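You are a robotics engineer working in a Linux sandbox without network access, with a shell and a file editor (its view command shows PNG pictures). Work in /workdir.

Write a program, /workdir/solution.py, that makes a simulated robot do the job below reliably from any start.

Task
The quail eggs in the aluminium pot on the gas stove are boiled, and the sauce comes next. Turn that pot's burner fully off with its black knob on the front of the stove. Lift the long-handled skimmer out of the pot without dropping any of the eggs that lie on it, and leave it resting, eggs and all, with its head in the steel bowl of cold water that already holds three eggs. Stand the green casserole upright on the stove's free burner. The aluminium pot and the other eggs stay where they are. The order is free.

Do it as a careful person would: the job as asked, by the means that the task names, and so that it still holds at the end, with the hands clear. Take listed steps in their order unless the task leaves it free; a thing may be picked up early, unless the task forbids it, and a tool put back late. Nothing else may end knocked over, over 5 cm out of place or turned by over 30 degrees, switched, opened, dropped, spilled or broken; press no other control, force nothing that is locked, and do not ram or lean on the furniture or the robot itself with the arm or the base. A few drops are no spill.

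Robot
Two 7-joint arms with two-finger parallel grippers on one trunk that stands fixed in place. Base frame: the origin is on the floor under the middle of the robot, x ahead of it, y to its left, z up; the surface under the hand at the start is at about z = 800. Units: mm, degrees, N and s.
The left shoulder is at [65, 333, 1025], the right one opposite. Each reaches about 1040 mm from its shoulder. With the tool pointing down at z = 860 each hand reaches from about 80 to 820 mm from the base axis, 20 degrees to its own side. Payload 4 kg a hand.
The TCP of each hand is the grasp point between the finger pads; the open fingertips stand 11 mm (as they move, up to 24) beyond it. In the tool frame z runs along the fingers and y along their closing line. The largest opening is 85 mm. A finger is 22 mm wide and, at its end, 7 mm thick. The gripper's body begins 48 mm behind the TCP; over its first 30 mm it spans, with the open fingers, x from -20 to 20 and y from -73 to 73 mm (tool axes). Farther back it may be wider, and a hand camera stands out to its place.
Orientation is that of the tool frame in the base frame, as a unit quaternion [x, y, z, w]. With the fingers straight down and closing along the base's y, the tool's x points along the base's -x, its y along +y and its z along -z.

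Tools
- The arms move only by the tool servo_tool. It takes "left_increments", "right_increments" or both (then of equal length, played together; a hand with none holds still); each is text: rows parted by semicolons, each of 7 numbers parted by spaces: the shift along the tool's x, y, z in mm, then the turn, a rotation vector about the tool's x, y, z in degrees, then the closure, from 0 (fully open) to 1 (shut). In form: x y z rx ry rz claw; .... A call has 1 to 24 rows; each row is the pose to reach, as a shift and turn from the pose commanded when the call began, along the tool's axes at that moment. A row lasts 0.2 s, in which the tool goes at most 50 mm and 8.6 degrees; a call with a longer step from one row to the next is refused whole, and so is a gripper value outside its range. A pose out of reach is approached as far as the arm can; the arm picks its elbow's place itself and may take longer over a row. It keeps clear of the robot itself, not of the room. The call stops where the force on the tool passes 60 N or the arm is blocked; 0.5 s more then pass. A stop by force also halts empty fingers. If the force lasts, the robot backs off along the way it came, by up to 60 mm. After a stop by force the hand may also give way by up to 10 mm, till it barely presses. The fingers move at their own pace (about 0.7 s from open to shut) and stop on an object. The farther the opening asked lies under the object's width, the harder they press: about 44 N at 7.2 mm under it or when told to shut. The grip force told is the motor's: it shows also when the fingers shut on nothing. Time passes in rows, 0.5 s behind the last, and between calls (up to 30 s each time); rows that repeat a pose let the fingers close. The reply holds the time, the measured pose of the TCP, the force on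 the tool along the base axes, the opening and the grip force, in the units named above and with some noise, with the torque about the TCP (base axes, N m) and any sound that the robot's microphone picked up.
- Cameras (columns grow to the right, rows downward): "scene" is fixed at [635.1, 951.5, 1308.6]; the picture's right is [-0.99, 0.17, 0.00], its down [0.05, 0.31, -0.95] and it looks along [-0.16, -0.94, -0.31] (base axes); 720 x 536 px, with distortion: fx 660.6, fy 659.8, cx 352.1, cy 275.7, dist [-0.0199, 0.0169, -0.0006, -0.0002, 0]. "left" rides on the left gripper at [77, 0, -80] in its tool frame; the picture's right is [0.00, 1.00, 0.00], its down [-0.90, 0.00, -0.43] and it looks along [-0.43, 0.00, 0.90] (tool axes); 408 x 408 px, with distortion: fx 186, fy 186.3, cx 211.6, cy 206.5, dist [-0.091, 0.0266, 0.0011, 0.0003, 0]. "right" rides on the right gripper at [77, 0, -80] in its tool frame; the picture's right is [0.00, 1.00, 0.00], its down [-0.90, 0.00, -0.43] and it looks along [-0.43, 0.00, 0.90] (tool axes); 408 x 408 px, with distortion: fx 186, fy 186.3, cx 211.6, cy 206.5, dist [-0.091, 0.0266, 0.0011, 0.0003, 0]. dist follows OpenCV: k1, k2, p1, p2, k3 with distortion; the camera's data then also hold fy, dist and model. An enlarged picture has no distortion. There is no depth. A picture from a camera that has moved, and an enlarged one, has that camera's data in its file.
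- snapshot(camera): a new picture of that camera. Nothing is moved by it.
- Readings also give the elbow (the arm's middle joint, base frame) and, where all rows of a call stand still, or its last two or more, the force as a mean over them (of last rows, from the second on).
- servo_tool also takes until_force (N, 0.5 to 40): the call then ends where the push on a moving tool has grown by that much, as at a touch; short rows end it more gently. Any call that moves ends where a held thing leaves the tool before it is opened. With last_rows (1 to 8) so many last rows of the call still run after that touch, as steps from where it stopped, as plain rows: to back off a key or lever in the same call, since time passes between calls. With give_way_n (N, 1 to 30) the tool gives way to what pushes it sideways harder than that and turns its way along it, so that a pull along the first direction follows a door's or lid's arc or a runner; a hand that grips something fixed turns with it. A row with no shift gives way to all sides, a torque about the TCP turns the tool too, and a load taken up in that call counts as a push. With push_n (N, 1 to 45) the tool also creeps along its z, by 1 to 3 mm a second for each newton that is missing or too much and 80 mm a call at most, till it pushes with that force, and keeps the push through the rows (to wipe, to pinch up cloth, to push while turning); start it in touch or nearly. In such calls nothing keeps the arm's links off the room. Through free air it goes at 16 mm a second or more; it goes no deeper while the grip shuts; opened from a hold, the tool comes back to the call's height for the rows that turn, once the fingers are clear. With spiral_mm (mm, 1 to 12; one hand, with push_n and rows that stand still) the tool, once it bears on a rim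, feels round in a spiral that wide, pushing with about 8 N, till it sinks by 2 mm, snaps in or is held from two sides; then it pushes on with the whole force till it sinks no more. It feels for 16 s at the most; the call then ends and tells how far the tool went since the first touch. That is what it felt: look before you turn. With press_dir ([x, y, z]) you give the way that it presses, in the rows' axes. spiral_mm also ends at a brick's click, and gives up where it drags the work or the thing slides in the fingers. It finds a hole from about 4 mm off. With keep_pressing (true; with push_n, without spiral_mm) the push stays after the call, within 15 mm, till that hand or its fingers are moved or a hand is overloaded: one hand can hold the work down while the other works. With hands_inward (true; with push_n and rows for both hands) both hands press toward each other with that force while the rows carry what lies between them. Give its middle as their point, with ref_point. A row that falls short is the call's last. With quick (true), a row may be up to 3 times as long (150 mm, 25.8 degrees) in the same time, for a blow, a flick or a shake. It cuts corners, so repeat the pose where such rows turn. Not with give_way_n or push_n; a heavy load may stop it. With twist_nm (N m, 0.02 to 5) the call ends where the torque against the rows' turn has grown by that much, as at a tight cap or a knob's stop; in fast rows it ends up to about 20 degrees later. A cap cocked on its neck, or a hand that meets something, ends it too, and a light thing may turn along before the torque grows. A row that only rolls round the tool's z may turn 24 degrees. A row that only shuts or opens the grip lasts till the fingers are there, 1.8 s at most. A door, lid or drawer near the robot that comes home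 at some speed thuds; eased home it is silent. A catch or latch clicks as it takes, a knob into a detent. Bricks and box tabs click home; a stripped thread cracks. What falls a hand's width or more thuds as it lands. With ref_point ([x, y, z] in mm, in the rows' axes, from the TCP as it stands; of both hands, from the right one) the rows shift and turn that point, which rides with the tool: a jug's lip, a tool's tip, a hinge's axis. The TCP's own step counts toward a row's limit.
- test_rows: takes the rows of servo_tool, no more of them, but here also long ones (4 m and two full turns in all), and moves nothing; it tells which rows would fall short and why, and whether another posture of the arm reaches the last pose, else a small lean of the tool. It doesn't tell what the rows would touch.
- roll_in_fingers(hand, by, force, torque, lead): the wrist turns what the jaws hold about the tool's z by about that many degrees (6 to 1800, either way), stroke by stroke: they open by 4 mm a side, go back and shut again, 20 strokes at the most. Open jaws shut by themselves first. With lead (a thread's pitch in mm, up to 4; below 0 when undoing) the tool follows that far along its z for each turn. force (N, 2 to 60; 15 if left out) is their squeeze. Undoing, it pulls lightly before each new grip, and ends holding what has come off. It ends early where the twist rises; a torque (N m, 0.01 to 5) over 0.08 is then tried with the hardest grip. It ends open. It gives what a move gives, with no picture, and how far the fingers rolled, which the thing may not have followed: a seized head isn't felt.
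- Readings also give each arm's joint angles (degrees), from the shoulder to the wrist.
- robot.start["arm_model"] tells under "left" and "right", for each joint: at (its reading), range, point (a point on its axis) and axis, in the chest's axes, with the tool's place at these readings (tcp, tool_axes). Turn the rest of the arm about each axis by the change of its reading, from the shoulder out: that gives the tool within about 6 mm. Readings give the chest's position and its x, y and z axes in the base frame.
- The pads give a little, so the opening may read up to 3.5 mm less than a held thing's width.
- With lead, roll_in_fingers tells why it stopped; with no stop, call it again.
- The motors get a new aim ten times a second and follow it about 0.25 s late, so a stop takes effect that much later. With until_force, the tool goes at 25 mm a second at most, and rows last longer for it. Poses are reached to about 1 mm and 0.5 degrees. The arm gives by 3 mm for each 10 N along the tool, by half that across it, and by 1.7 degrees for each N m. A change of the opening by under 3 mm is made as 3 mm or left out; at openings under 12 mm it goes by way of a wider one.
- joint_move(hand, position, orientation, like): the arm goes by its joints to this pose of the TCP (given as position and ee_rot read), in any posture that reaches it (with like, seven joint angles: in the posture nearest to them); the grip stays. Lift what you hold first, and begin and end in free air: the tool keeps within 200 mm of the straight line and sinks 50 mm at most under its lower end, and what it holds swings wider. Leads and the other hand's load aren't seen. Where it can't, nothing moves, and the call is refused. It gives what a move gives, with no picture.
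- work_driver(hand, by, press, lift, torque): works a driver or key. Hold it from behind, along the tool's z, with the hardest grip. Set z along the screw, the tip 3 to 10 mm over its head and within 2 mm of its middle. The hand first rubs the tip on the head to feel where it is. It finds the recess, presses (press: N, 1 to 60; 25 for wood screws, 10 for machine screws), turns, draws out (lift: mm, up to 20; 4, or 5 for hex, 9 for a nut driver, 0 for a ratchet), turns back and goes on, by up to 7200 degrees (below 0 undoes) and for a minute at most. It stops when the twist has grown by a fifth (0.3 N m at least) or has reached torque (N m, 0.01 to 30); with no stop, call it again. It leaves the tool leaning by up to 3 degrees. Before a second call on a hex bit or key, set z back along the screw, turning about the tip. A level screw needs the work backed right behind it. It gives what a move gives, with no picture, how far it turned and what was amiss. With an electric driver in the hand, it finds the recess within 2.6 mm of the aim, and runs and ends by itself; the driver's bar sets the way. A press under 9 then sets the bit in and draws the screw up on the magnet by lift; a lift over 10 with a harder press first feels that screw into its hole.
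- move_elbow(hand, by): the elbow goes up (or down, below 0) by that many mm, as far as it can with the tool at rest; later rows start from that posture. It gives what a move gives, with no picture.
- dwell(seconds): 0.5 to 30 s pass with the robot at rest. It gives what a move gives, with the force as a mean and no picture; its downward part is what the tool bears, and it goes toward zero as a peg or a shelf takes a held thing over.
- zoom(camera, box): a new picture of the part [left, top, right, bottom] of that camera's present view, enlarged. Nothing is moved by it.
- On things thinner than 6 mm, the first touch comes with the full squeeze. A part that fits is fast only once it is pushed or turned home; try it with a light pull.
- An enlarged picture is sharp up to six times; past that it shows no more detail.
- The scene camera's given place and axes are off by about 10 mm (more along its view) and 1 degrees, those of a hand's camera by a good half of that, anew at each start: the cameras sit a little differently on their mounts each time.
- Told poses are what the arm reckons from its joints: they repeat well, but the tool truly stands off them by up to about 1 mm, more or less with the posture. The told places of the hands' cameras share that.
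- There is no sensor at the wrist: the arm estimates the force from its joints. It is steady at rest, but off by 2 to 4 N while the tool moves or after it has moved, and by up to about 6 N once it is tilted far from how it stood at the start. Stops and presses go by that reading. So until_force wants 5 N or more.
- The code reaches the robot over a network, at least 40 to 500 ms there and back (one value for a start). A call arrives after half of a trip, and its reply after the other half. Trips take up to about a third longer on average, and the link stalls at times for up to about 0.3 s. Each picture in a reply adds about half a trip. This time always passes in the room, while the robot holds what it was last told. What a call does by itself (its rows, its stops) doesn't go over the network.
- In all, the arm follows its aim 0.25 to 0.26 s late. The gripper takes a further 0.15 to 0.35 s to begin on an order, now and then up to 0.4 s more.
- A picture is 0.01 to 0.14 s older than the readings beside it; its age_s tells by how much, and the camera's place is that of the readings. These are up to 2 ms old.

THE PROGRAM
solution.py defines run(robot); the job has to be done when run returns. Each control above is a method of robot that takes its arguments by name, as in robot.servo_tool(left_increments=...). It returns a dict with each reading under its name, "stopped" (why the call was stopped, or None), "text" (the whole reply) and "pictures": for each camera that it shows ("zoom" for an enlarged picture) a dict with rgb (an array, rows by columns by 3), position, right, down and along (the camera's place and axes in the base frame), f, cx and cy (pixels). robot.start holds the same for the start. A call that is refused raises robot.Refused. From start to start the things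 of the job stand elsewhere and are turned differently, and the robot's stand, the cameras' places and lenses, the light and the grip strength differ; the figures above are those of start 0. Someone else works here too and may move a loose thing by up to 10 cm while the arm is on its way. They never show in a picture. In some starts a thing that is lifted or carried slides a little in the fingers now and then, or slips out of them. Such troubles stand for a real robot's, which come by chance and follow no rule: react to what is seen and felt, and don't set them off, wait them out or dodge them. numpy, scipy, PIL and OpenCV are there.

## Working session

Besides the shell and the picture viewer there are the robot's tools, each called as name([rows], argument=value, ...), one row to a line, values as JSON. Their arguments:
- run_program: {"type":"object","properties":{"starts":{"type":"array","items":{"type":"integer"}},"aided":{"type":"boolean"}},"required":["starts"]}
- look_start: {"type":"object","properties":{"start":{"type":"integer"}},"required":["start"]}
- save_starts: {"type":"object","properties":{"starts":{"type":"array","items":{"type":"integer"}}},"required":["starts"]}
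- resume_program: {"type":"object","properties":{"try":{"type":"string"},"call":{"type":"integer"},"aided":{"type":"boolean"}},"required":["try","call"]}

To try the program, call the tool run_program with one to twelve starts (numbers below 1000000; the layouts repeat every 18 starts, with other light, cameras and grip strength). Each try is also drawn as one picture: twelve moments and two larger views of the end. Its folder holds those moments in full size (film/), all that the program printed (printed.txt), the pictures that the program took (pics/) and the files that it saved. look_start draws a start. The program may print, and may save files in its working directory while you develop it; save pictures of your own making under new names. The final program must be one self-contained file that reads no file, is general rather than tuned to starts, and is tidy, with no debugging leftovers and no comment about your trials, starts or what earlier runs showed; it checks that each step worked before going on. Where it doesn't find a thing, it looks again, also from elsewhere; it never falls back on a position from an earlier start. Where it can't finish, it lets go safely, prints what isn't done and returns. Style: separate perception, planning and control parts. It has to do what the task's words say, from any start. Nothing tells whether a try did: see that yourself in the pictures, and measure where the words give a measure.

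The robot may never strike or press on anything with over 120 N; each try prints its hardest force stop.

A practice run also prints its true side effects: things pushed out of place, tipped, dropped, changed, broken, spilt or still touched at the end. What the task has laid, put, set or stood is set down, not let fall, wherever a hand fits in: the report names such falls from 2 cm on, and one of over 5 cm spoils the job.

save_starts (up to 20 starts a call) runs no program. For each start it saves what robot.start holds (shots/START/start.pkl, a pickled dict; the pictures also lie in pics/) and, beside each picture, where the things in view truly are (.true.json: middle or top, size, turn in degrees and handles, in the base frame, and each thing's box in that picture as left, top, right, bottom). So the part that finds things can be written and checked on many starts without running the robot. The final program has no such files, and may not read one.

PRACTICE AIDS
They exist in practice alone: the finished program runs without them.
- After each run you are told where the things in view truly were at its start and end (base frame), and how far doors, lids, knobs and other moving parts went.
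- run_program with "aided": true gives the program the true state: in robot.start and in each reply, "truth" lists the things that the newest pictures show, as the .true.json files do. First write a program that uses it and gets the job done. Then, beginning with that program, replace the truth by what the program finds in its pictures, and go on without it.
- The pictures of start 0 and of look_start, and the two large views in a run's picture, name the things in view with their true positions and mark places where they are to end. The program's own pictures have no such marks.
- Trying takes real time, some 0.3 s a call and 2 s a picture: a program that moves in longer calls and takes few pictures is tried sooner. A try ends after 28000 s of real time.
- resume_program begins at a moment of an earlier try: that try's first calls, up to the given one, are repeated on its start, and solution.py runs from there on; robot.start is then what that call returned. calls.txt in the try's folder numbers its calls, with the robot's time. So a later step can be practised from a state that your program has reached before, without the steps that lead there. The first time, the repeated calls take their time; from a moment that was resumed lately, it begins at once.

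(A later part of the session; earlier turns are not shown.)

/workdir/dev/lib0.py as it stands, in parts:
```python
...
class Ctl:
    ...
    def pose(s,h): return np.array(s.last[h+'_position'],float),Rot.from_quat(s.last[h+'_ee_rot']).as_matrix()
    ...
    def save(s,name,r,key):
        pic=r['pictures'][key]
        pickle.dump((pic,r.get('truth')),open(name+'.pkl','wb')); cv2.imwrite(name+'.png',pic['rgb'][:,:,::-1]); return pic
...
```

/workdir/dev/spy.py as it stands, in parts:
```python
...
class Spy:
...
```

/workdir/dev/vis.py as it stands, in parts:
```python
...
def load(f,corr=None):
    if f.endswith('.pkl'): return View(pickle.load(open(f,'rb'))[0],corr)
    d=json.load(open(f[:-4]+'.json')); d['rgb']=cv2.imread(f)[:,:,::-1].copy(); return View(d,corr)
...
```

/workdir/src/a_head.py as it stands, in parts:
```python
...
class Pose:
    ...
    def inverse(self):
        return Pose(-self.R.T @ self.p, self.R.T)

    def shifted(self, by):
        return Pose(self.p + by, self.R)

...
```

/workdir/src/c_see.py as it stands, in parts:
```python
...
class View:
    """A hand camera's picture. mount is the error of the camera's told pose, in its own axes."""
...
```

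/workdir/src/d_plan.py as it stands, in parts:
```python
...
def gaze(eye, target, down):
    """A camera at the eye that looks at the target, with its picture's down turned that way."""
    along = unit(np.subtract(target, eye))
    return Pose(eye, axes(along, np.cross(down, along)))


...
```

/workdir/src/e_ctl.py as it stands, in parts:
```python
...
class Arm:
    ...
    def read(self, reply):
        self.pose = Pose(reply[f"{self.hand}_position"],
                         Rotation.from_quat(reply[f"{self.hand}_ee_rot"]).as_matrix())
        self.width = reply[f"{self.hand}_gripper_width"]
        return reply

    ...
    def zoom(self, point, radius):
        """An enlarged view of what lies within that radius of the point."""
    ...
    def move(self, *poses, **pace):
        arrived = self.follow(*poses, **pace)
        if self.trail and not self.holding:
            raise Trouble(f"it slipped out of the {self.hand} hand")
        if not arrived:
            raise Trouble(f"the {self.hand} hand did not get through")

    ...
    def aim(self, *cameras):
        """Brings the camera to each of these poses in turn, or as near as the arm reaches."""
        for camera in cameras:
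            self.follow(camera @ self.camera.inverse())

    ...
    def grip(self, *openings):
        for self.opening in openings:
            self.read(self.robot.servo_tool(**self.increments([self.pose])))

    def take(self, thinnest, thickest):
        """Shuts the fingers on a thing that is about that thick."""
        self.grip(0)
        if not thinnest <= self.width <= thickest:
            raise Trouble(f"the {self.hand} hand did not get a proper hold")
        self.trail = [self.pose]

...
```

```bash
cd /workdir; ls runs | tr '\n' ' '; ls runs/022_start117/pics | tr '\n' ' '; ls runs/022_start117/film; cat dev/spy.py
```

```text
002_start0 003_start0 004_start0 005_start0 006_start4 007_start4 008_start4 009_start0 009_start1 009_start2 009_start3 010_start10 010_start5 010_start6 010_start7 010_start8 010_start9 011_start11 011_start12 011_start13 011_start14 011_start15 011_start16 011_start17 011_start18 011_start21 011_start22 012_start5 013_start5 014_start11 015_start16 015_start3 015_start5 016_start36 016_start37 016_start38 016_start40 016_start42 016_start43 016_start44 016_start45 016_start46 016_start47 016_start48 016_start49 017_start39 017_start41 017_start50 017_start51 017_start52 017_start53 018_start14 018_start3 018_start9 019_start0 019_start14 020_start14 020_start2 020_start3 021_start14 021_start2 022_start101 022_start104 022_start105 022_start106 022_start107 022_start110 022_start111 022_start117 022_start118 022_start120 022_start121 022_start131 023_start117 000_left.json 000_left.png 000_right.json 000_right.png 000_scene.json 000_scene.png 007_right.json 007_right.png 009_right.json 009_right.png 012_right.json 012_right.png 014_right.json 014_right.png 018_zoom.json 018_zoom.png 022_right.json 022_right.png 037_right.json 037_right.png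 044_right.json 044_right.png 048_right.json 048_right.png 056_right.json 056_right.png 067_right.json 067_right.png 072_left.json 072_left.png 074_left.json 074_left.png 079_zoom.json 079_zoom.png 082_zoom.json 082_zoom.png 085_zoom.json 085_zoom.png 094_left.json 094_left.png 097_left.json 097_left.png 099_zoom.json 099_zoom.png 104_left.json 104_left.png 106_left.json 106_left.png 113_zoom.json 113_zoom.png 00_0s.png
01_14s.png
02_35s.png
03_48s.png
04_64s.png
05_75s.png
06_95s.png
07_109s.png
08_123s.png
09_139s.png
10_168s.png
11_178s.png


# ======================= dev only =======================
import sys, pickle, time, traceback
Pose.tilt=property(lambda s: np.degrees(np.arccos(np.clip(s.R[2,2],-1,1))))
_log=None; _n=[0]
def P(*a):
    print(*a,file=_log); _log.flush()
def _s(x):
    if isinstance(x,Pose): return 'P(%s y%.0f t%.0f)'%(np.round(x.p,1).tolist(),x.yaw,x.tilt)
    if isinstance(x,np.ndarray): return str(np.round(x,1).tolist())
    if isinstance(x,float): return '%.1f'%x
    if isinstance(x,list): return str(x[:6])
    return str(x)
class Spy:
    def __init__(s,r): s.r=r; s.start=r.start; s.Refused=r.Refused; s.T={}; s.see(r.start,'start',{})
    def see(s,r,name,kw):
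        h='left' if 'left_increments' in kw or kw.get('hand')=='left' else 'right'
        if name in('snapshot','zoom'):
            pic=r['pictures']['zoom' if name=='zoom' else kw['camera']]
            pickle.dump((pic,r.get('truth')),open('p%03d.pkl'%_n[0],'wb')); cv2.imwrite('p%03d.jpg'%_n[0],pic['rgb'][:,:,::-1]); P(_n[0],name,kw)
        elif name=='test_rows': P(_n[0],name,r['text'][:130])
        else: P(_n[0],name[:5],h[0],'t',r.get('t'),r[h+'_position'],'F',r[h+'_force'],'w',r[h+'_gripper_width'],round(r[h+'_grasp_force']),'J',[round(j) for j in r[h+'_joint angles']],kw.get('until_force',''),'STOP '+r['stopped'] if r['stopped'] else '')
        for t in r.get('truth',[]):
            if t['name'] in('skimmer','steel bowl','green casserole','single cream carton','aluminium pot','left burner knob','right burner'):
                o=s.T.get(t['name']); s.T[t['name']]=t
                key=lambda t:[t.get(k) for k in('centre','top','yaw','tilt','now') if k in t]
                if not o or key(o)!=key(t): P('      #',t['name'],key(t))
        extra=[l for l in r['text'].split('\n') if not l.startswith(('left_','right_','chest','t:','truth','stopped','left joints','right joints'))]
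        if extra and name in('servo_tool','joint_move'): P('      TEXT',extra)
    def __getattr__(s,name):
        def f(**kw):
            try: r=getattr(s.r,name)(**kw)
            except s.Refused as e: P('REFUSED',name,e); raise
            _n[0]+=1; s.see(r,name,kw); return r
        return f
_sup=[]
def _wrap(name):
    g=globals()[name]
    def f(*a,**k):
        _sup.clear(); t=time.process_time(); r=g(*a,**k); P('   >',name,_s(r),sorted(_sup,reverse=True)[:3],'%.1fs'%(time.process_time()-t)); return r
    globals()[name]=f
_fit=fit
def fit(*a,**k):
    f=_fit(*a,**k); _sup.append(round(float(f.support),2)); return f
for _k in 'find_burner survey_stove find_casserole find_bowl confirm_bowl find_carton flame_area find_skimmer_in_pot find_head find_laid_skimmer egg_area wall_swing room_for_knob rim_sides handle_bearing'.split(): _wrap(_k)
_T=Trouble.__init__
def _ti(s,*a): _T(s,*a); P('!! TROUBLE',*a)
Trouble.__init__=_ti
_run=run
def run(robot):
    global _log
    _log=open('dbg.txt','w'); _run(Spy(robot))
```

```bash
cd /workdir; python3 -c "
import json
for s in (117,9,45,135):
  print('==',s)
  seen=set()
  for c in ('scene','right','left'):
    d=json.load(open(f'shots/{s}/pics/000_{c}.true.json'))
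    d=d if isinstance(d,list) else d.get('things',d)
    for t in d:
      k=(t['name'],tuple(t.get('centre',t.get('top',[]))))
      if k in seen: continue
      seen.add(k)
      if 'egg' in t['name'] or t['name'] in('skimmer','aluminium pot','steel bowl'): print(c,{k:v for k,v in t.items() if k!='box'})
"
python3 -c "
from PIL import Image
d='/workdir/runs/022_start117/pics/'
W=Image.new('RGB',(408*3,816))
for i,f in enumerate(['079_zoom','082_zoom','085_zoom','018_zoom','014_right','067_right']): W.paste(Image.open(d+f+'.png').convert('RGB').resize((408,408)),((i%3)*408,(i//3)*408))
W.save('/workdir/dev/m.jpg',quality=92)
"
```

```text
== 117
scene {'name': 'skimmer', 'centre': [735.0, 113.0, 1042.0], 'size': [357.0, 126.0, 155.0], 'yaw': -121.0, 'tilt': 3, 'foot_top_z': [956.0, 1128.0]}
scene {'name': 'steel bowl', 'centre': [376.0, 101.0, 843.0], 'size': [210.0, 205.0, 86.0], 'yaw': 19.0, 'tilt': 0, 'foot_top_z': [800.0, 886.0]}
== 9
scene {'name': 'skimmer', 'centre': [735.0, 113.0, 1042.0], 'size': [357.0, 126.0, 155.0], 'yaw': -121.0, 'tilt': 3, 'foot_top_z': [956.0, 1128.0]}
scene {'name': 'steel bowl', 'centre': [376.0, 101.0, 843.0], 'size': [210.0, 205.0, 86.0], 'yaw': 19.0, 'tilt': 0, 'foot_top_z': [800.0, 886.0]}
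== 45
scene {'name': 'skimmer', 'centre': [735.0, 113.0, 1042.0], 'size': [357.0, 126.0, 155.0], 'yaw': -121.0, 'tilt': 3, 'foot_top_z': [956.0, 1128.0]}
scene {'name': 'steel bowl', 'centre': [376.0, 101.0, 843.0], 'size': [210.0, 205.0, 86.0], 'yaw': 19.0, 'tilt': 0, 'foot_top_z': [800.0, 886.0]}
== 135
scene {'name': 'skimmer', 'centre': [735.0, 113.0, 1042.0], 'size': [357.0, 126.0, 155.0], 'yaw': -121.0, 'tilt': 3, 'foot_top_z': [956.0, 1128.0]}
scene {'name': 'steel bowl', 'centre': [376.0, 101.0, 843.0], 'size': [210.0, 205.0, 86.0], 'yaw': 19.0, 'tilt': 0, 'foot_top_z': [800.0, 886.0]}
scene {'name': 'quail egg', 'centre': [758.0, 222.0, 981.0], 'size': [34.0, 27.0, 27.0], 'yaw': 59.0, 'tilt': 164, 'foot_top_z': [962.0, 999.0]}
scene {'name': 'aluminium pot', 'centre': [765.0, 200.0, 984.0], 'size': [250.0, 250.0, 112.0], 'yaw': -90.0, 'tilt': 0, 'foot_top_z': [928.0, 1040.0]}
scene {'name': 'quail egg', 'centre': [777.0, 247.0, 985.0], 'size': [34.0, 27.0, 27.0], 'yaw': 59.0, 'tilt': 107, 'foot_top_z': [967.0, 1004.0]}
scene {'name': 'quail egg', 'centre': [772.0, 196.0, 975.0], 'size': [34.0, 27.0, 27.0], 'yaw': 122.0, 'tilt': 158, 'foot_top_z': [955.0, 995.0]}
scene {'name': 'quail egg', 'centre': [787.0, 220.0, 975.0], 'size': [34.0, 27.0, 27.0], 'yaw': -60.0, 'tilt': 64, 'foot_top_z': [953.0, 996.0]}
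scene {'name': 'quail egg', 'centre': [795.0, 177.0, 979.0], 'size': [34.0, 27.0, 27.0], 'yaw': -162.0, 'tilt': 166, 'foot_top_z': [961.0, 997.0]}
scene {'name': 'quail egg', 'centre': [810.0, 240.0, 980.0], 'size': [34.0, 27.0, 27.0], 'yaw': 39.0, 'tilt': 87, 'foot_top_z': [965.0, 995.0]}
```

View /workdir/dev/m.jpg

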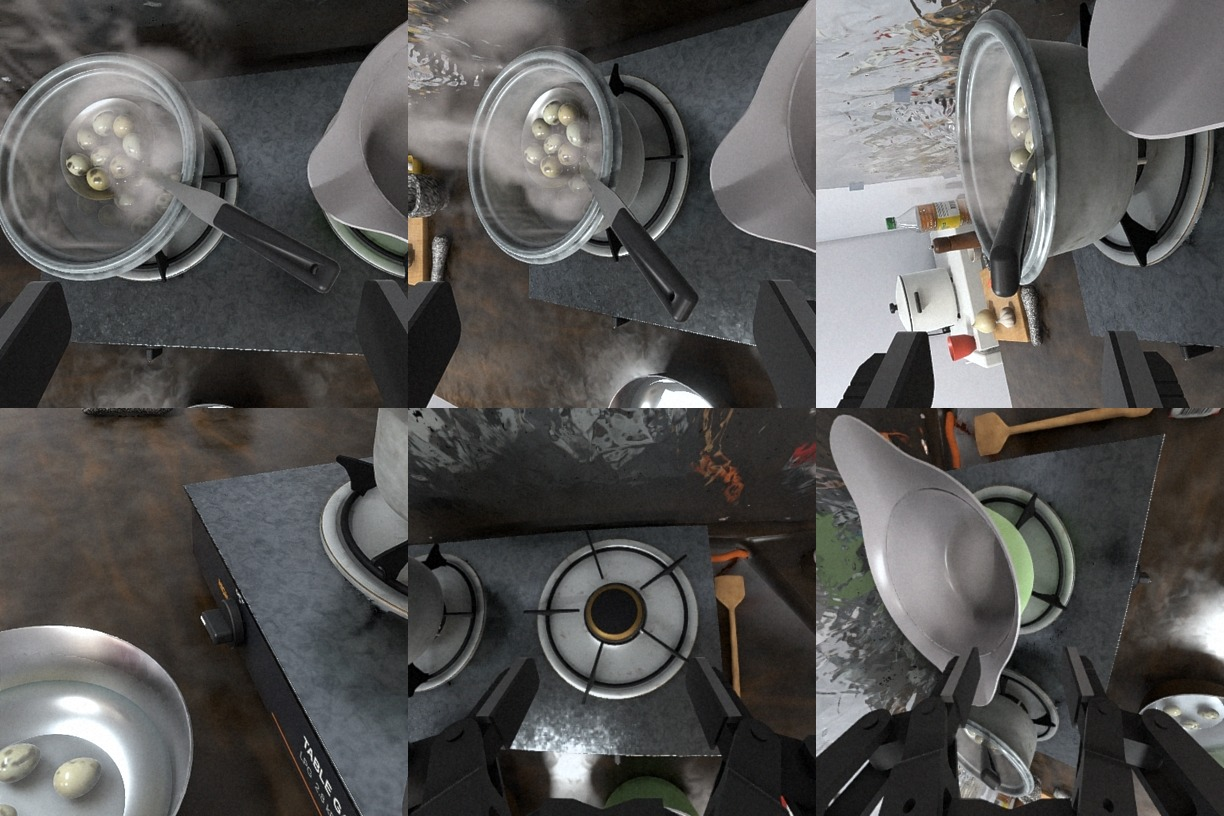

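```bash
cd /workdir; python3 -c "
from PIL import Image
import glob
W=Image.new('RGB',(400*4,1200))
for i,r in enumerate(sorted(glob.glob('runs/022_*'))):
    z=sorted(glob.glob(r+'/pics/*_zoom.png'))[1]
    im=Image.open(z).convert('RGB').crop((0,60,220,280)).resize((400,400),Image.LANCZOS)
    W.paste(im,((i%4)*400,(i//4)*400)); print(z)
W.save('dev/m.jpg',quality=90)
"; cat src/e_ctl.py
```

```text
runs/022_start101/pics/089_zoom.png
runs/022_start104/pics/084_zoom.png
runs/022_start105/pics/080_zoom.png
runs/022_start106/pics/082_zoom.png
runs/022_start107/pics/079_zoom.png
runs/022_start110/pics/082_zoom.png
runs/022_start111/pics/089_zoom.png
runs/022_start117/pics/079_zoom.png
runs/022_start118/pics/080_zoom.png
runs/022_start120/pics/082_zoom.png
runs/022_start121/pics/082_zoom.png
runs/022_start131/pics/078_zoom.png
# ---------------------------------------------------------------------------------------------
# Control: one arm with its gripper and its camera
# ---------------------------------------------------------------------------------------------

FULL_OPENING = 85


class Arm:
    def __init__(self, robot, hand):
        self.robot, self.hand = robot, hand
        self.opening = FULL_OPENING
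        self.trail = []
        self.read(robot.start)
        self.mount = np.zeros(6)
        self.lens = View(robot.start["pictures"][hand], self.mount, self.width)
        self.camera = self.pose.inverse() @ self.lens.told

    def read(self, reply):
        self.pose = Pose(reply[f"{self.hand}_position"],
                         Rotation.from_quat(reply[f"{self.hand}_ee_rot"]).as_matrix())
        self.width = reply[f"{self.hand}_gripper_width"]
        return reply

    @property
    def holding(self):
        return bool(self.trail) and self.width > 2.5

    def look(self):
        picture = self.robot.snapshot(camera=self.hand)["pictures"][self.hand]
        return View(picture, self.mount, self.width)

    def zoom(self, point, radius):
        """An enlarged view of what lies within that radius of the point."""
        ahead = self.lens.told.at((self.pose @ self.camera).inverse().at(point))
        size = np.array(self.lens.light.shape[::-1])
        half = int(min(radius * self.lens.scale(ahead), size.min() / 2))
        middle = np.clip(self.lens.project(ahead)[0], half, size - half).astype(int)
        reply = self.robot.zoom(camera=self.hand, box=np.r_[middle - half, middle + half].tolist())
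        return View(reply["pictures"]["zoom"], self.mount, self.width)

    def increments(self, poses):
        """The poses as rows from the present pose; their turn runs on past half a circle."""
        rows, turned, closure = [], np.zeros(3), 1 - self.opening / FULL_OPENING
        for pose in poses:
            shift, short_way = self.pose.offset(pose).reshape(2, 3)
            ways = np.array([short_way, short_way - 360 * unit(short_way)])
            turned = ways[np.linalg.norm(ways - turned, axis=1).argmin()]
            rows.append(" ".join(f"{v:.3f}" for v in [*shift, *turned, closure]))
        return {f"{self.hand}_increments": ";".join(rows)}

    def reaches(self, poses):
        return "every row is in reach" in self.robot.test_rows(**self.increments(poses))["text"]

    def follow(self, *poses, step=35, angle=6, **stop):
        """Moves through the poses, and tells whether it got to the last one."""
        rows = subdivide([self.pose, *poses], step, angle)
        for first in range(0, len(rows), 24):
            batch = rows[first:first + 24]
            reply = self.read(self.robot.servo_tool(**self.increments(batch), **stop))
            if self.trail:
                done = np.argmin([self.pose.gap(row) @ [1, 5] for row in batch])
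                self.trail += batch[:done + 1]
            if reply["stopped"] or np.any(self.pose.gap(batch[-1]) > [12, 6]):
                return False
        return True

    def move(self, *poses, **pace):
        arrived = self.follow(*poses, **pace)
        if self.trail and not self.holding:
            raise Trouble(f"it slipped out of the {self.hand} hand")
        if not arrived:
            raise Trouble(f"the {self.hand} hand did not get through")

    def work(self, pose, **pace):
        """A small move with something loose between the fingers, whose letting go may stop it."""
        if not any(self.follow(pose, **pace) for _ in range(3)):
            raise Trouble(f"the {self.hand} hand is held up")

    def aim(self, *cameras):
        """Brings the camera to each of these poses in turn, or as near as the arm reaches."""
        for camera in cameras:
            self.follow(camera @ self.camera.inverse())

    def raise_elbow(self):
        self.read(self.robot.move_elbow(hand=self.hand, by=200))

    def grip(self, *openings):
        for self.opening in openings:
            self.read(self.robot.servo_tool(**self.increments([self.pose])))

    def take(self, thinnest, thickest):
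        """Shuts the fingers on a thing that is about that thick."""
        self.grip(0)
        if not thinnest <= self.width <= thickest:
            raise Trouble(f"the {self.hand} hand did not get a proper hold")
        self.trail = [self.pose]

    def set_down(self, pose):
        """Lowers the held thing to where it stands with the tool at about that pose."""
        for _ in range(3):
            self.follow(pose.shifted(-Z * 6), step=3, angle=1, until_force=6)
            if self.pose.p[2] < pose.p[2] + 8:
                break

    def release(self):
        self.trail = []
        self.grip(*(opening for opening in (20, 35, RIM_OPENING) if opening > self.width))

    def put_back(self):
        """Carries the held thing back the way it came, and sets it down where it was taken."""
        taken = self.trail[0]
        way_back = [pose for pose in self.trail[::-1] if pose.gap(taken)[0] > 25]
        self.follow(*way_back, step=15, angle=4)
        self.set_down(taken)

    def withdraw(self, by):
        """Backs off along the fingers and rises clear of everything on the counter."""
        self.follow(backed(self.pose, by), step=12)
        self.follow(self.pose.shifted(Z * max(SAFE_Z - self.pose.p[2], 0)))
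        self.opening = FULL_OPENING

    def go_home(self):
        pose, joints = HOME[self.hand]
        quaternion = Rotation.from_matrix(pose.R).as_quat()
        self.read(self.robot.joint_move(hand=self.hand, position=pose.p.tolist(),
                                        orientation=quaternion.tolist(), like=joints))
        self.grip(FULL_OPENING)

    def recover(self):
        """Lets go safely, whatever the hand was doing, and goes home."""
        if self.holding:
            self.put_back()
        self.release()
        self.withdraw(80 if self.pose.p[2] < SAFE_Z - 20 else 0)
        self.go_home()
```

View /workdir/dev/m.jpg

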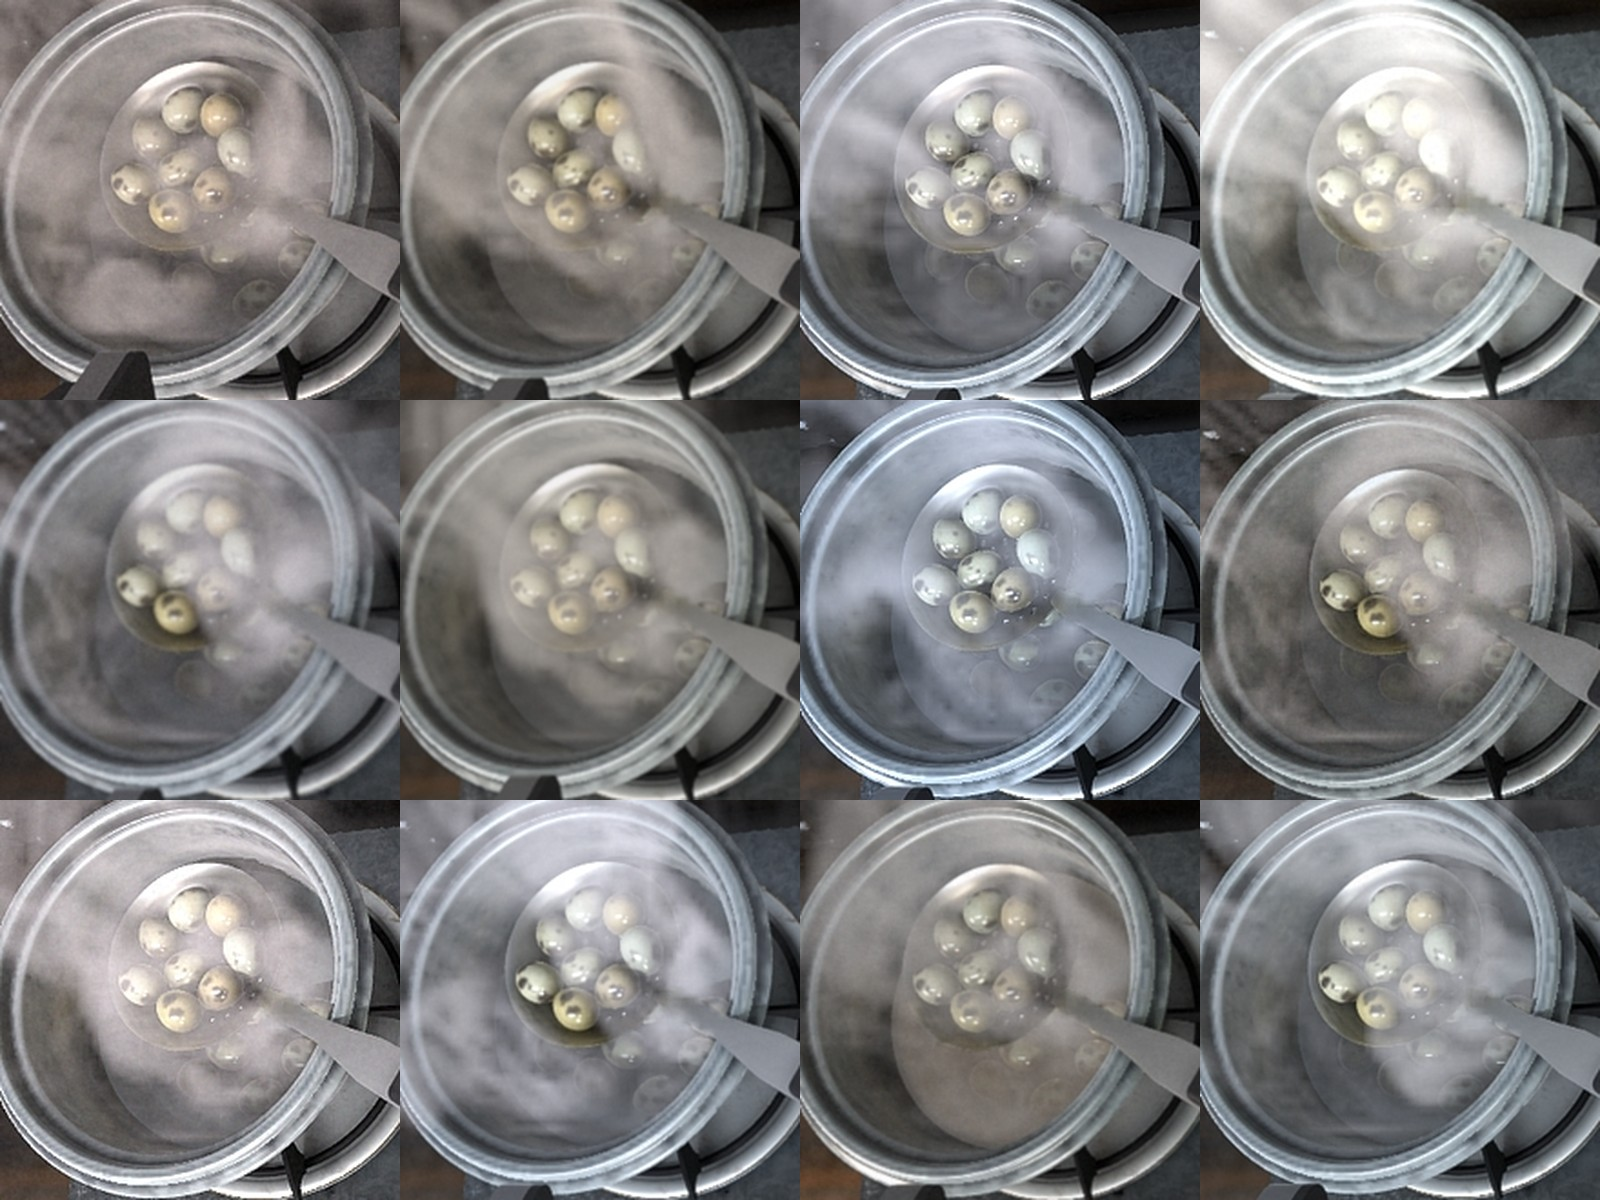

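```bash
cd /workdir; cat > dev/probe_pot.py <<'EOF'

def run(robot):
    global _log
    _log=open('dbg.txt','w'); r=Spy(robot)
    def arm(h,op):
        a=Arm.__new__(Arm); a.robot,a.hand,a.trail,a.mount=r,h,[],np.zeros(6); a.read(rep); a.opening=op
        a.lens=View(robot.snapshot(camera=h)['pictures'][h],a.mount,85); a.camera=a.pose.inverse()@a.lens.told; return a
    rep=robot.dwell(seconds=0.5); R=arm('right',45); L=arm('left',85)
    pot=np.array([765,200,940.])
    L.aim(gaze([480,380,1330],pot,-Z)); L.aim(gaze([690,270,1300],pot,-X-Y))
    def eggs(tag):
        L.zoom(pot,140); t=robot.snapshot(camera='left').get('truth',[])
        print(tag,'tool',R.pose.p.round(1).tolist(),R.width,[(x['centre'],x['yaw'],x['tilt'],x['foot_top_z']) for x in t if x['name']=='skimmer'])
        print('   low',sorted([int(c) for c in x['centre']] for x in t if 'egg' in x['name'] and x['centre'][2]<960 and x['centre'][0]>600))
        print('   hi ',sorted([int(c) for c in x['centre']] for x in t if 'egg' in x['name'] and x['centre'][2]>=960))
    g=R.pose
    eggs('open'); R.grip(20); eggs('20'); R.take(8,14); eggs('shut')
    R.move(g.shifted(Z*20),step=3); eggs('+20'); R.move(g.shifted(Z*115),step=8); eggs('+115'); robot.dwell(seconds=10); eggs('later')
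EOF
sh dev/b.sh dev/probe_pot.py; cat dev/b.sh; sed -n 60,76p runs/022_start117/calls.txt
```

```text
1183 solution.py
cd /workdir; if [ "$1" = final ]; then cat src/*.py > solution.py; else cat src/*.py dev/spy.py $1 > solution.py; fi; python -c "import runpy; runpy.run_path('solution.py')" && wc -l solution.py
60 118.0 s servo_tool
61 121.8 s servo_tool
62 121.9 s zoom
63 123.3 s servo_tool
64 123.4 s zoom
65 126.6 s servo_tool
66 127.5 s move_elbow
67 127.6 s zoom
68 130.3 s servo_tool
69 133.2 s servo_tool
70 134.6 s servo_tool
71 136.8 s servo_tool
72 138.7 s servo_tool
73 141.7 s servo_tool
74 141.8 s snapshot
75 148.2 s servo_tool
76 148.3 s snapshot
```

resume_program(try="022_start117", call=69, aided=true)

```text
start 117: the program ran to its end; ended at 162 s after 22 calls; force stops 0; side effects: skimmer is still touched; picture: runs/025_start117/film.png
truly, at the start (base frame, mm): left burner knob middle [539.0, 200.0, 851.0], turned to 100.0 degrees (shut 0.0, open 160.0); skimmer middle [735.0, 113.0, 1042.0], turned -121.0 degrees; steel bowl middle [376.0, 101.0, 843.0], turned 19.0 degrees; green casserole middle [380.0, -220.0, 865.0], turned -90.0 degrees; right burner top [765.0, -168.0, 928.0], turned -90.0 degrees; right burner knob middle [539.0, -168.0, 851.0], turned to 0.0 degrees (shut 0.0, open 160.0); lid middle [510.0, -400.0, 931.0], turned -100.0 degrees; single cream carton middle [510.0, -400.0, 866.0], turned -100.0 degrees; burner cap middle [765.0, -168.0, 908.0], turned -90.0 degrees; pan support middle [772.0, -178.0, 910.0], turned -54.0 degrees
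truly, at the end (base frame, mm): left burner knob middle [539.0, 200.0, 851.0], turned to 0.0 degrees (shut 0.0, open 160.0); skimmer middle [738.0, 126.0, 1161.0], turned -119.0 degrees; steel bowl middle [376.0, 101.0, 843.0], turned 19.0 degrees; green casserole middle [769.0, -176.0, 993.0], turned 110.0 degrees; quail egg middle [759.0, 241.0, 1109.0], turned 57.0 degrees; quail egg middle [771.0, 215.0, 1101.0], turned 123.0 degrees; quail egg middle [780.0, 264.0, 1112.0], turned 47.0 degrees; quail egg middle [787.0, 236.0, 1103.0], turned -53.0 degrees; quail egg middle [795.0, 198.0, 1103.0], turned -155.0 degrees; quail egg middle [807.0, 258.0, 1107.0], turned 41.0 degrees; quail egg middle [821.0, 213.0, 1105.0], turned 122.0 degrees; quail egg middle [828.0, 237.0, 1108.0], turned -40.0 degrees; aluminium pot middle [765.0, 200.0, 984.0], turned -90.0 degrees; pan support middle [765.0, 187.0, 910.0], turned -90.0 degrees; pan support middle [772.0, -178.0, 910.0], turned -54.0 degrees; gas stove middle [736.0, 10.0, 855.0], turned -90.0 degrees
truly, parts that move: left burner knob turns from 0 (shut) to 160 (open) degrees: 100 at the start, -0 to 100 on the way, 0 at the end; right burner knob turns from 0 (shut) to 160 (open) degrees: 0 at the start, 0 to 0 on the way, 0 at the end
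open tool [663.9, -6.8, 1103.1] 44.8 [([735.0, 113.0, 1042.0], -121.0, 3, [956.0, 1128.0])]
   low []
   hi  [[758, 222, 981], [772, 196, 975], [777, 247, 985], [787, 220, 975], [795, 177, 979], [810, 240, 980], [821, 192, 979], [828, 217, 980]]
20 tool [664.0, -6.9, 1102.7] 19.9 [([737.0, 123.0, 1037.0], -118.0, 1, [957.0, 1118.0])]
   low []
   hi  [[756, 234, 979], [771, 209, 973], [777, 259, 982], [785, 231, 974], [795, 192, 977], [805, 254, 978], [820, 209, 979], [826, 234, 981]]
shut tool [664.1, -7.4, 1103.1] 11.2 [([737.0, 124.0, 1039.0], -118.0, 1, [958.0, 1121.0])]
   low []
   hi  [[756, 237, 982], [768, 211, 975], [777, 260, 984], [784, 232, 976], [793, 194, 978], [804, 255, 979], [818, 209, 978], [825, 234, 981]]
+20 tool [663.0, -7.8, 1122.7] 11.2 [([737.0, 125.0, 1063.0], -119.0, 1, [983.0, 1143.0])]
   low []
   hi  [[757, 239, 1008], [770, 213, 1001], [778, 262, 1011], [785, 234, 1002], [794, 195, 1003], [806, 256, 1006], [819, 211, 1004], [827, 235, 1007]]
+115 tool [664.0, -6.8, 1219.0] 11.2 [([738.0, 126.0, 1161.0], -119.0, 2, [1078.0, 1244.0])]
   low []
   hi  [[759, 241, 1108], [771, 215, 1101], [780, 264, 1112], [787, 236, 1103], [795, 198, 1103], [807, 258, 1107], [821, 213, 1105], [828, 237, 1108]]
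later tool [664.0, -6.8, 1219.0] 11.2 [([738.0, 126.0, 1161.0], -119.0, 2, [1078.0, 1245.0])]
   low []
   hi  [[759, 241, 1108], [771, 215, 1101], [780, 264, 1112], [787, 236, 1103], [795, 198, 1103], [807, 258, 1107], [821, 213, 1105], [828, 237, 1108]]
```

```bash
cd /workdir; cat runs/025_start117/dbg.txt | cut -c1-220; python3 -c "
from PIL import Image, ImageOps
import glob
W=Image.new('RGB',(520*3,1040))
for i,z in enumerate(sorted(glob.glob('runs/025_start117/pics/*_zoom.png'))[-6:]):
    im=ImageOps.autocontrast(Image.open(z).convert('RGB').crop((40,40,368,368)),2).resize((520,520),Image.LANCZOS)
    W.paste(im,((i%3)*520,(i//3)*520)); print(z)
W.save('dev/m.jpg',quality=90)
"
```

```text
0 start r t 133.2 [664.0, -6.4, 1102.9] F [-2.7, -3.8, -2.7] w 44.8 0 J [20, 29, 15, 94, -92, 50, 22]  
      # left burner knob [[539.0, 200.0, 851.0], 0.0]
      # skimmer [[735.0, 113.0, 1042.0], -121.0, 3]
      # steel bowl [[376.0, 101.0, 843.0], 19.0, 0]
      # green casserole [[769.0, -176.0, 993.0], 110.0, 0]
      # right burner [[765.0, -168.0, 928.0], -90.0]
      # aluminium pot [[765.0, 200.0, 984.0], -90.0, 0]
1 servo l t 137.2 [516.5, 356.0, 1227.7] F [1.2, 2.5, 1.3] w 85.1 0 J [-37, -3, 2, 110, -71, 67, 100]  
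2 servo l t 141.4 [686.4, 225.9, 1198.0] F [1.6, 2.2, 2.4] w 85.1 0 J [8, 28, -19, 50, 28, 79, -71]  
3 zoom {'camera': 'left', 'box': [142, 136, 280, 274]}
4 servo r t 143.0 [664.0, -6.9, 1102.7] F [-2.6, -3.8, -3.4] w 19.9 0 J [20, 28, 15, 94, -92, 50, 23]  
      # skimmer [[737.0, 123.0, 1037.0], -118.0, 1]
5 zoom {'camera': 'left', 'box': [142, 136, 280, 274]}
6 servo r t 145.1 [664.1, -7.4, 1103.1] F [-4.6, -3.5, -4.0] w 11.2 36 J [20, 28, 15, 94, -90, 50, 20]  
      # skimmer [[737.0, 124.0, 1039.0], -118.0, 1]
7 zoom {'camera': 'left', 'box': [142, 136, 280, 274]}
8 servo r t 147.3 [663.0, -7.8, 1122.7] F [-3.7, -5.6, -5.1] w 11.2 36 J [20, 27, 15, 93, -90, 50, 19]  
      # skimmer [[737.0, 124.0, 1063.0], -119.0, 1]
9 zoom {'camera': 'left', 'box': [142, 136, 280, 274]}
10 servo r t 150.5 [664.0, -6.8, 1219.0] F [-2.9, -3.4, -7.2] w 11.2 36 J [22, 22, 18, 82, -79, 54, 0]  
      # skimmer [[738.0, 126.0, 1161.0], -119.0, 2]
11 zoom {'camera': 'left', 'box': [142, 136, 280, 274]}
12 zoom {'camera': 'left', 'box': [142, 136, 280, 274]}
runs/025_start117/pics/096_zoom.png
runs/025_start117/pics/099_zoom.png
runs/025_start117/pics/103_zoom.png
runs/025_start117/pics/106_zoom.png
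runs/025_start117/pics/109_zoom.png
runs/025_start117/pics/113_zoom.png
```

View /workdir/dev/m.jpg

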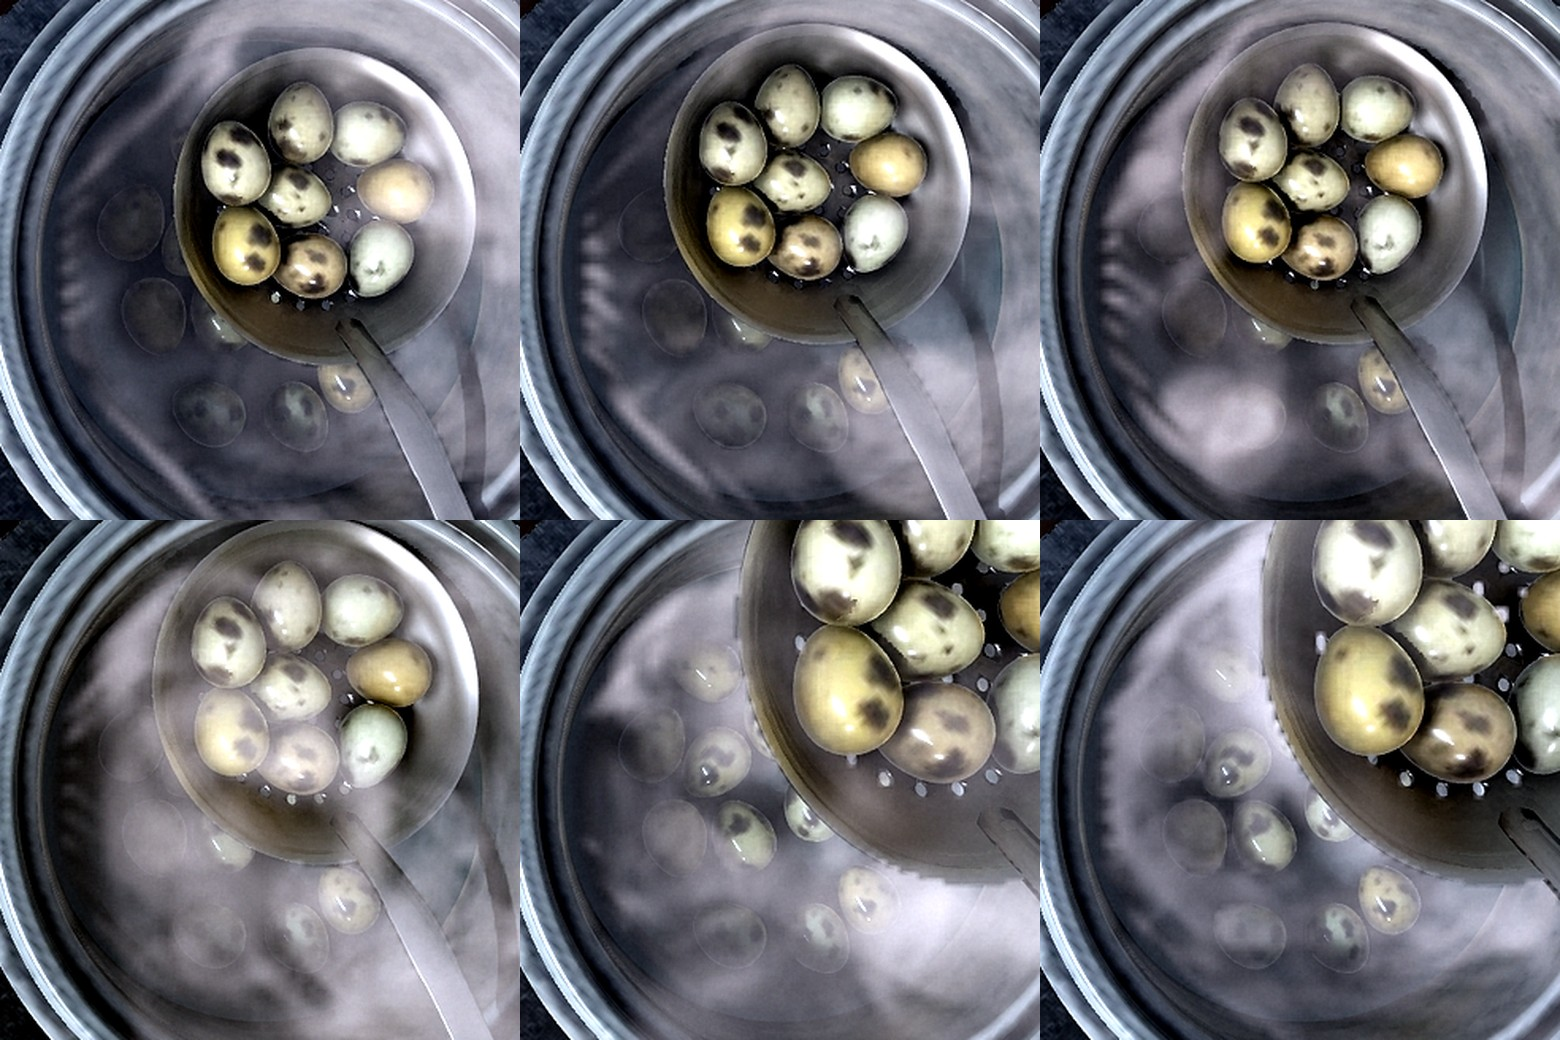

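```bash
cd /workdir; cat > dev/probe_pot2.py <<'EOF'

def run(robot):
    global _log
    _log=open('dbg.txt','w'); r=Spy(robot)
    def arm(h,op):
        a=Arm.__new__(Arm); a.robot,a.hand,a.trail,a.mount=r,h,[],np.zeros(6); a.read(rep); a.opening=op
        a.lens=View(robot.snapshot(camera=h)['pictures'][h],a.mount,85); a.camera=a.pose.inverse()@a.lens.told; return a
    rep=robot.dwell(seconds=0.5); L=arm('left',85)
    pot=np.array([765,200,940.])
    L.aim(gaze([480,380,1330],pot,-Z)); L.aim(gaze([690,270,1300],pot,-X-Y))
    for _ in range(3):
        L.zoom(pot,140); t=robot.snapshot(camera='left').get('truth',[])
        print('   low',sorted([int(c) for c in x['centre']] for x in t if 'egg' in x['name'] and x['centre'][0]>600))
        robot.dwell(seconds=3)
EOF
sh dev/b.sh dev/probe_pot2.py; grep -l "# skimmer" runs/*/dbg.txt | tr '\n' ' '; grep -n "HEAD_MIDDLE =\|ALONG_GRIP\b.*=" src/*.py; grep -n "def find_skimmer_in_pot" -A32 src/c_things.py; grep -n -i "skimmer" -A3 src/b1_things.py
```

```text
1179 solution.py
runs/014_start11/dbg.txt runs/015_start16/dbg.txt runs/015_start3/dbg.txt runs/015_start5/dbg.txt runs/016_start36/dbg.txt runs/016_start37/dbg.txt runs/016_start38/dbg.txt runs/016_start40/dbg.txt runs/016_start42/dbg.txt runs/016_start43/dbg.txt runs/016_start44/dbg.txt runs/016_start45/dbg.txt runs/016_start46/dbg.txt runs/016_start47/dbg.txt runs/016_start48/dbg.txt runs/016_start49/dbg.txt runs/017_start39/dbg.txt runs/017_start41/dbg.txt runs/017_start50/dbg.txt runs/017_start51/dbg.txt runs/017_start52/dbg.txt runs/017_start53/dbg.txt runs/018_start14/dbg.txt runs/018_start3/dbg.txt runs/018_start9/dbg.txt runs/019_start0/dbg.txt runs/019_start14/dbg.txt runs/020_start14/dbg.txt runs/020_start2/dbg.txt runs/020_start3/dbg.txt runs/021_start14/dbg.txt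 runs/021_start2/dbg.txt runs/023_start117/dbg.txt runs/025_start117/dbg.txt src/b1_things.py:34:ALONG_GRIP = turn(Y, -24) @ X
src/b1_things.py:35:HEAD_MIDDLE = np.array([-257.3, 0, -103.8])
119:def find_skimmer_in_pot(views, stove):
120-    """The skimmer as it leans on the pot's rim; the first view is the one from above."""
121-    pot = stove.at(LIT_BURNER)
122-    poses = [upright(pot, yaw) @ SKIMMER_IN_POT for yaw in np.arange(-160, -74, 4)]
123-    candidates = search(views[:1], HANDLE, poses, 42, 3, 4)
124-    return best_fit(views, HANDLE, candidates, [8, 8, 8, 1.5, 1.5, 4], 0.6, (9, 6, 4, 2.5, 2))
125-
126-
127-def find_head(view, around):
128-    """The middle of the skimmer head's rim near the given place, or None."""
129-    poses = [Pose(around + Z * rise) for rise in (-16, 0, 16)]
130-    candidates = search([view], HEAD, poses, 56, 3, 5)
131-    head = best_fit([view], HEAD, candidates, [15, 15, 15, 4, 4, 0], 0.76)
132-    return head and head.p
133-
134-
135-def find_laid_skimmer(view, released):
136-    """The skimmer, told by its handle, after it has settled from the pose it was let go in."""
137-    shape = HANDLE.either_way()
138-    poses = [released @ upright([0, 0, 0], yaw) for yaw in range(-12, 13, 3)]
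139-    for pose in search([view], shape, poses, 45, 2):
140-        settled = fit([view], shape, pose, [10, 10, 2, 8, 1, 4], (4, 2.5, 2)).pose
141-        if agreement(view, shape, settled, np.zeros((1, 3)), 2)[0] > 0.28:
142-            return settled
143-    return None
144-
145-
146-def egg_area(view, bowl):
147-    """The area in mm2 that eggs cover in the bowl; they are yellower than its steel."""
148-    x, y = np.meshgrid(*[np.arange(-75.0, 76.0)] * 2)
149-    points = bowl.p + np.stack([x, y, np.full_like(x, 55)], -1)
150-    _, green, blue = np.moveaxis(sample(view.rgb, view.project(points)[0]) + 15, -1, 0)
151-    tint = cv2.GaussianBlur(np.log(green / blue), (0, 0), 2)[np.hypot(x, y) < 75]
33:# The skimmer with its head level, from the place where it is gripped; x points to the grip's end.
34-ALONG_GRIP = turn(Y, -24) @ X
35-HEAD_MIDDLE = np.array([-257.3, 0, -103.8])
36-HEAD = ring(62.5, 0, EITHER, radius=0.5)
--
44:LOADED_AREA = 4000  # mm2; the skimmer's eggs cover more than this, the bowl's own three far less
45:SKIMMER_IN_POT = Pose([230, 19, 304], turn(Y, -3))
46-
47-
```

resume_program(try="022_start117", call=84, aided=true)

```text
start 117: the program ran to its end; ended at 184 s after 13 calls; force stops 0; side effects: quail egg was pushed out of place; quail egg was pushed out of place; skimmer is still touched; picture: runs/026_start117/film.png
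truly, at the start (base frame, mm): left burner knob middle [539.0, 200.0, 851.0], turned to 100.0 degrees (shut 0.0, open 160.0); skimmer middle [735.0, 113.0, 1042.0], turned -121.0 degrees; steel bowl middle [376.0, 101.0, 843.0], turned 19.0 degrees; green casserole middle [380.0, -220.0, 865.0], turned -90.0 degrees; right burner top [765.0, -168.0, 928.0], turned -90.0 degrees; right burner knob middle [539.0, -168.0, 851.0], turned to 0.0 degrees (shut 0.0, open 160.0); lid middle [510.0, -400.0, 931.0], turned -100.0 degrees; single cream carton middle [510.0, -400.0, 866.0], turned -100.0 degrees; burner cap middle [765.0, -168.0, 908.0], turned -90.0 degrees; pan support middle [772.0, -178.0, 910.0], turned -54.0 degrees
truly, at the end (base frame, mm): left burner knob middle [539.0, 200.0, 851.0], turned to 0.0 degrees (shut 0.0, open 160.0); skimmer middle [385.0, -2.0, 897.0], turned -86.0 degrees; steel bowl middle [376.0, 101.0, 843.0], turned 19.0 degrees; green casserole middle [769.0, -176.0, 993.0], turned 110.0 degrees; right burner knob middle [539.0, -168.0, 851.0], turned to 0.0 degrees (shut 0.0, open 160.0); aluminium pot middle [765.0, 200.0, 984.0], turned -90.0 degrees; lid middle [510.0, -400.0, 931.0], turned -100.0 degrees; quail egg middle [393.0, 96.0, 852.0], turned -122.0 degrees; quail egg middle [363.0, 98.0, 850.0], turned 153.0 degrees; single cream carton middle [510.0, -400.0, 866.0], turned -100.0 degrees; quail egg middle [339.0, 112.0, 859.0], turned 90.0 degrees; quail egg middle [406.0, 122.0, 857.0], turned 149.0 degrees; quail egg middle [364.0, 124.0, 855.0], turned -22.0 degrees; pan support middle [765.0, 187.0, 910.0], turned -90.0 degrees; quail egg middle [344.0, 143.0, 866.0], turned 72.0 degrees; quail egg middle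 [399.0, 146.0, 863.0], turned -4.0 degrees
truly, parts that move: left burner knob turns from 0 (shut) to 160 (open) degrees: 100 at the start, 0 to 100 on the way, 0 at the end; right burner knob turns from 0 (shut) to 160 (open) degrees: 0 at the start, 0 to 0 on the way, 0 at the end
   low []
   low []
   low []
```

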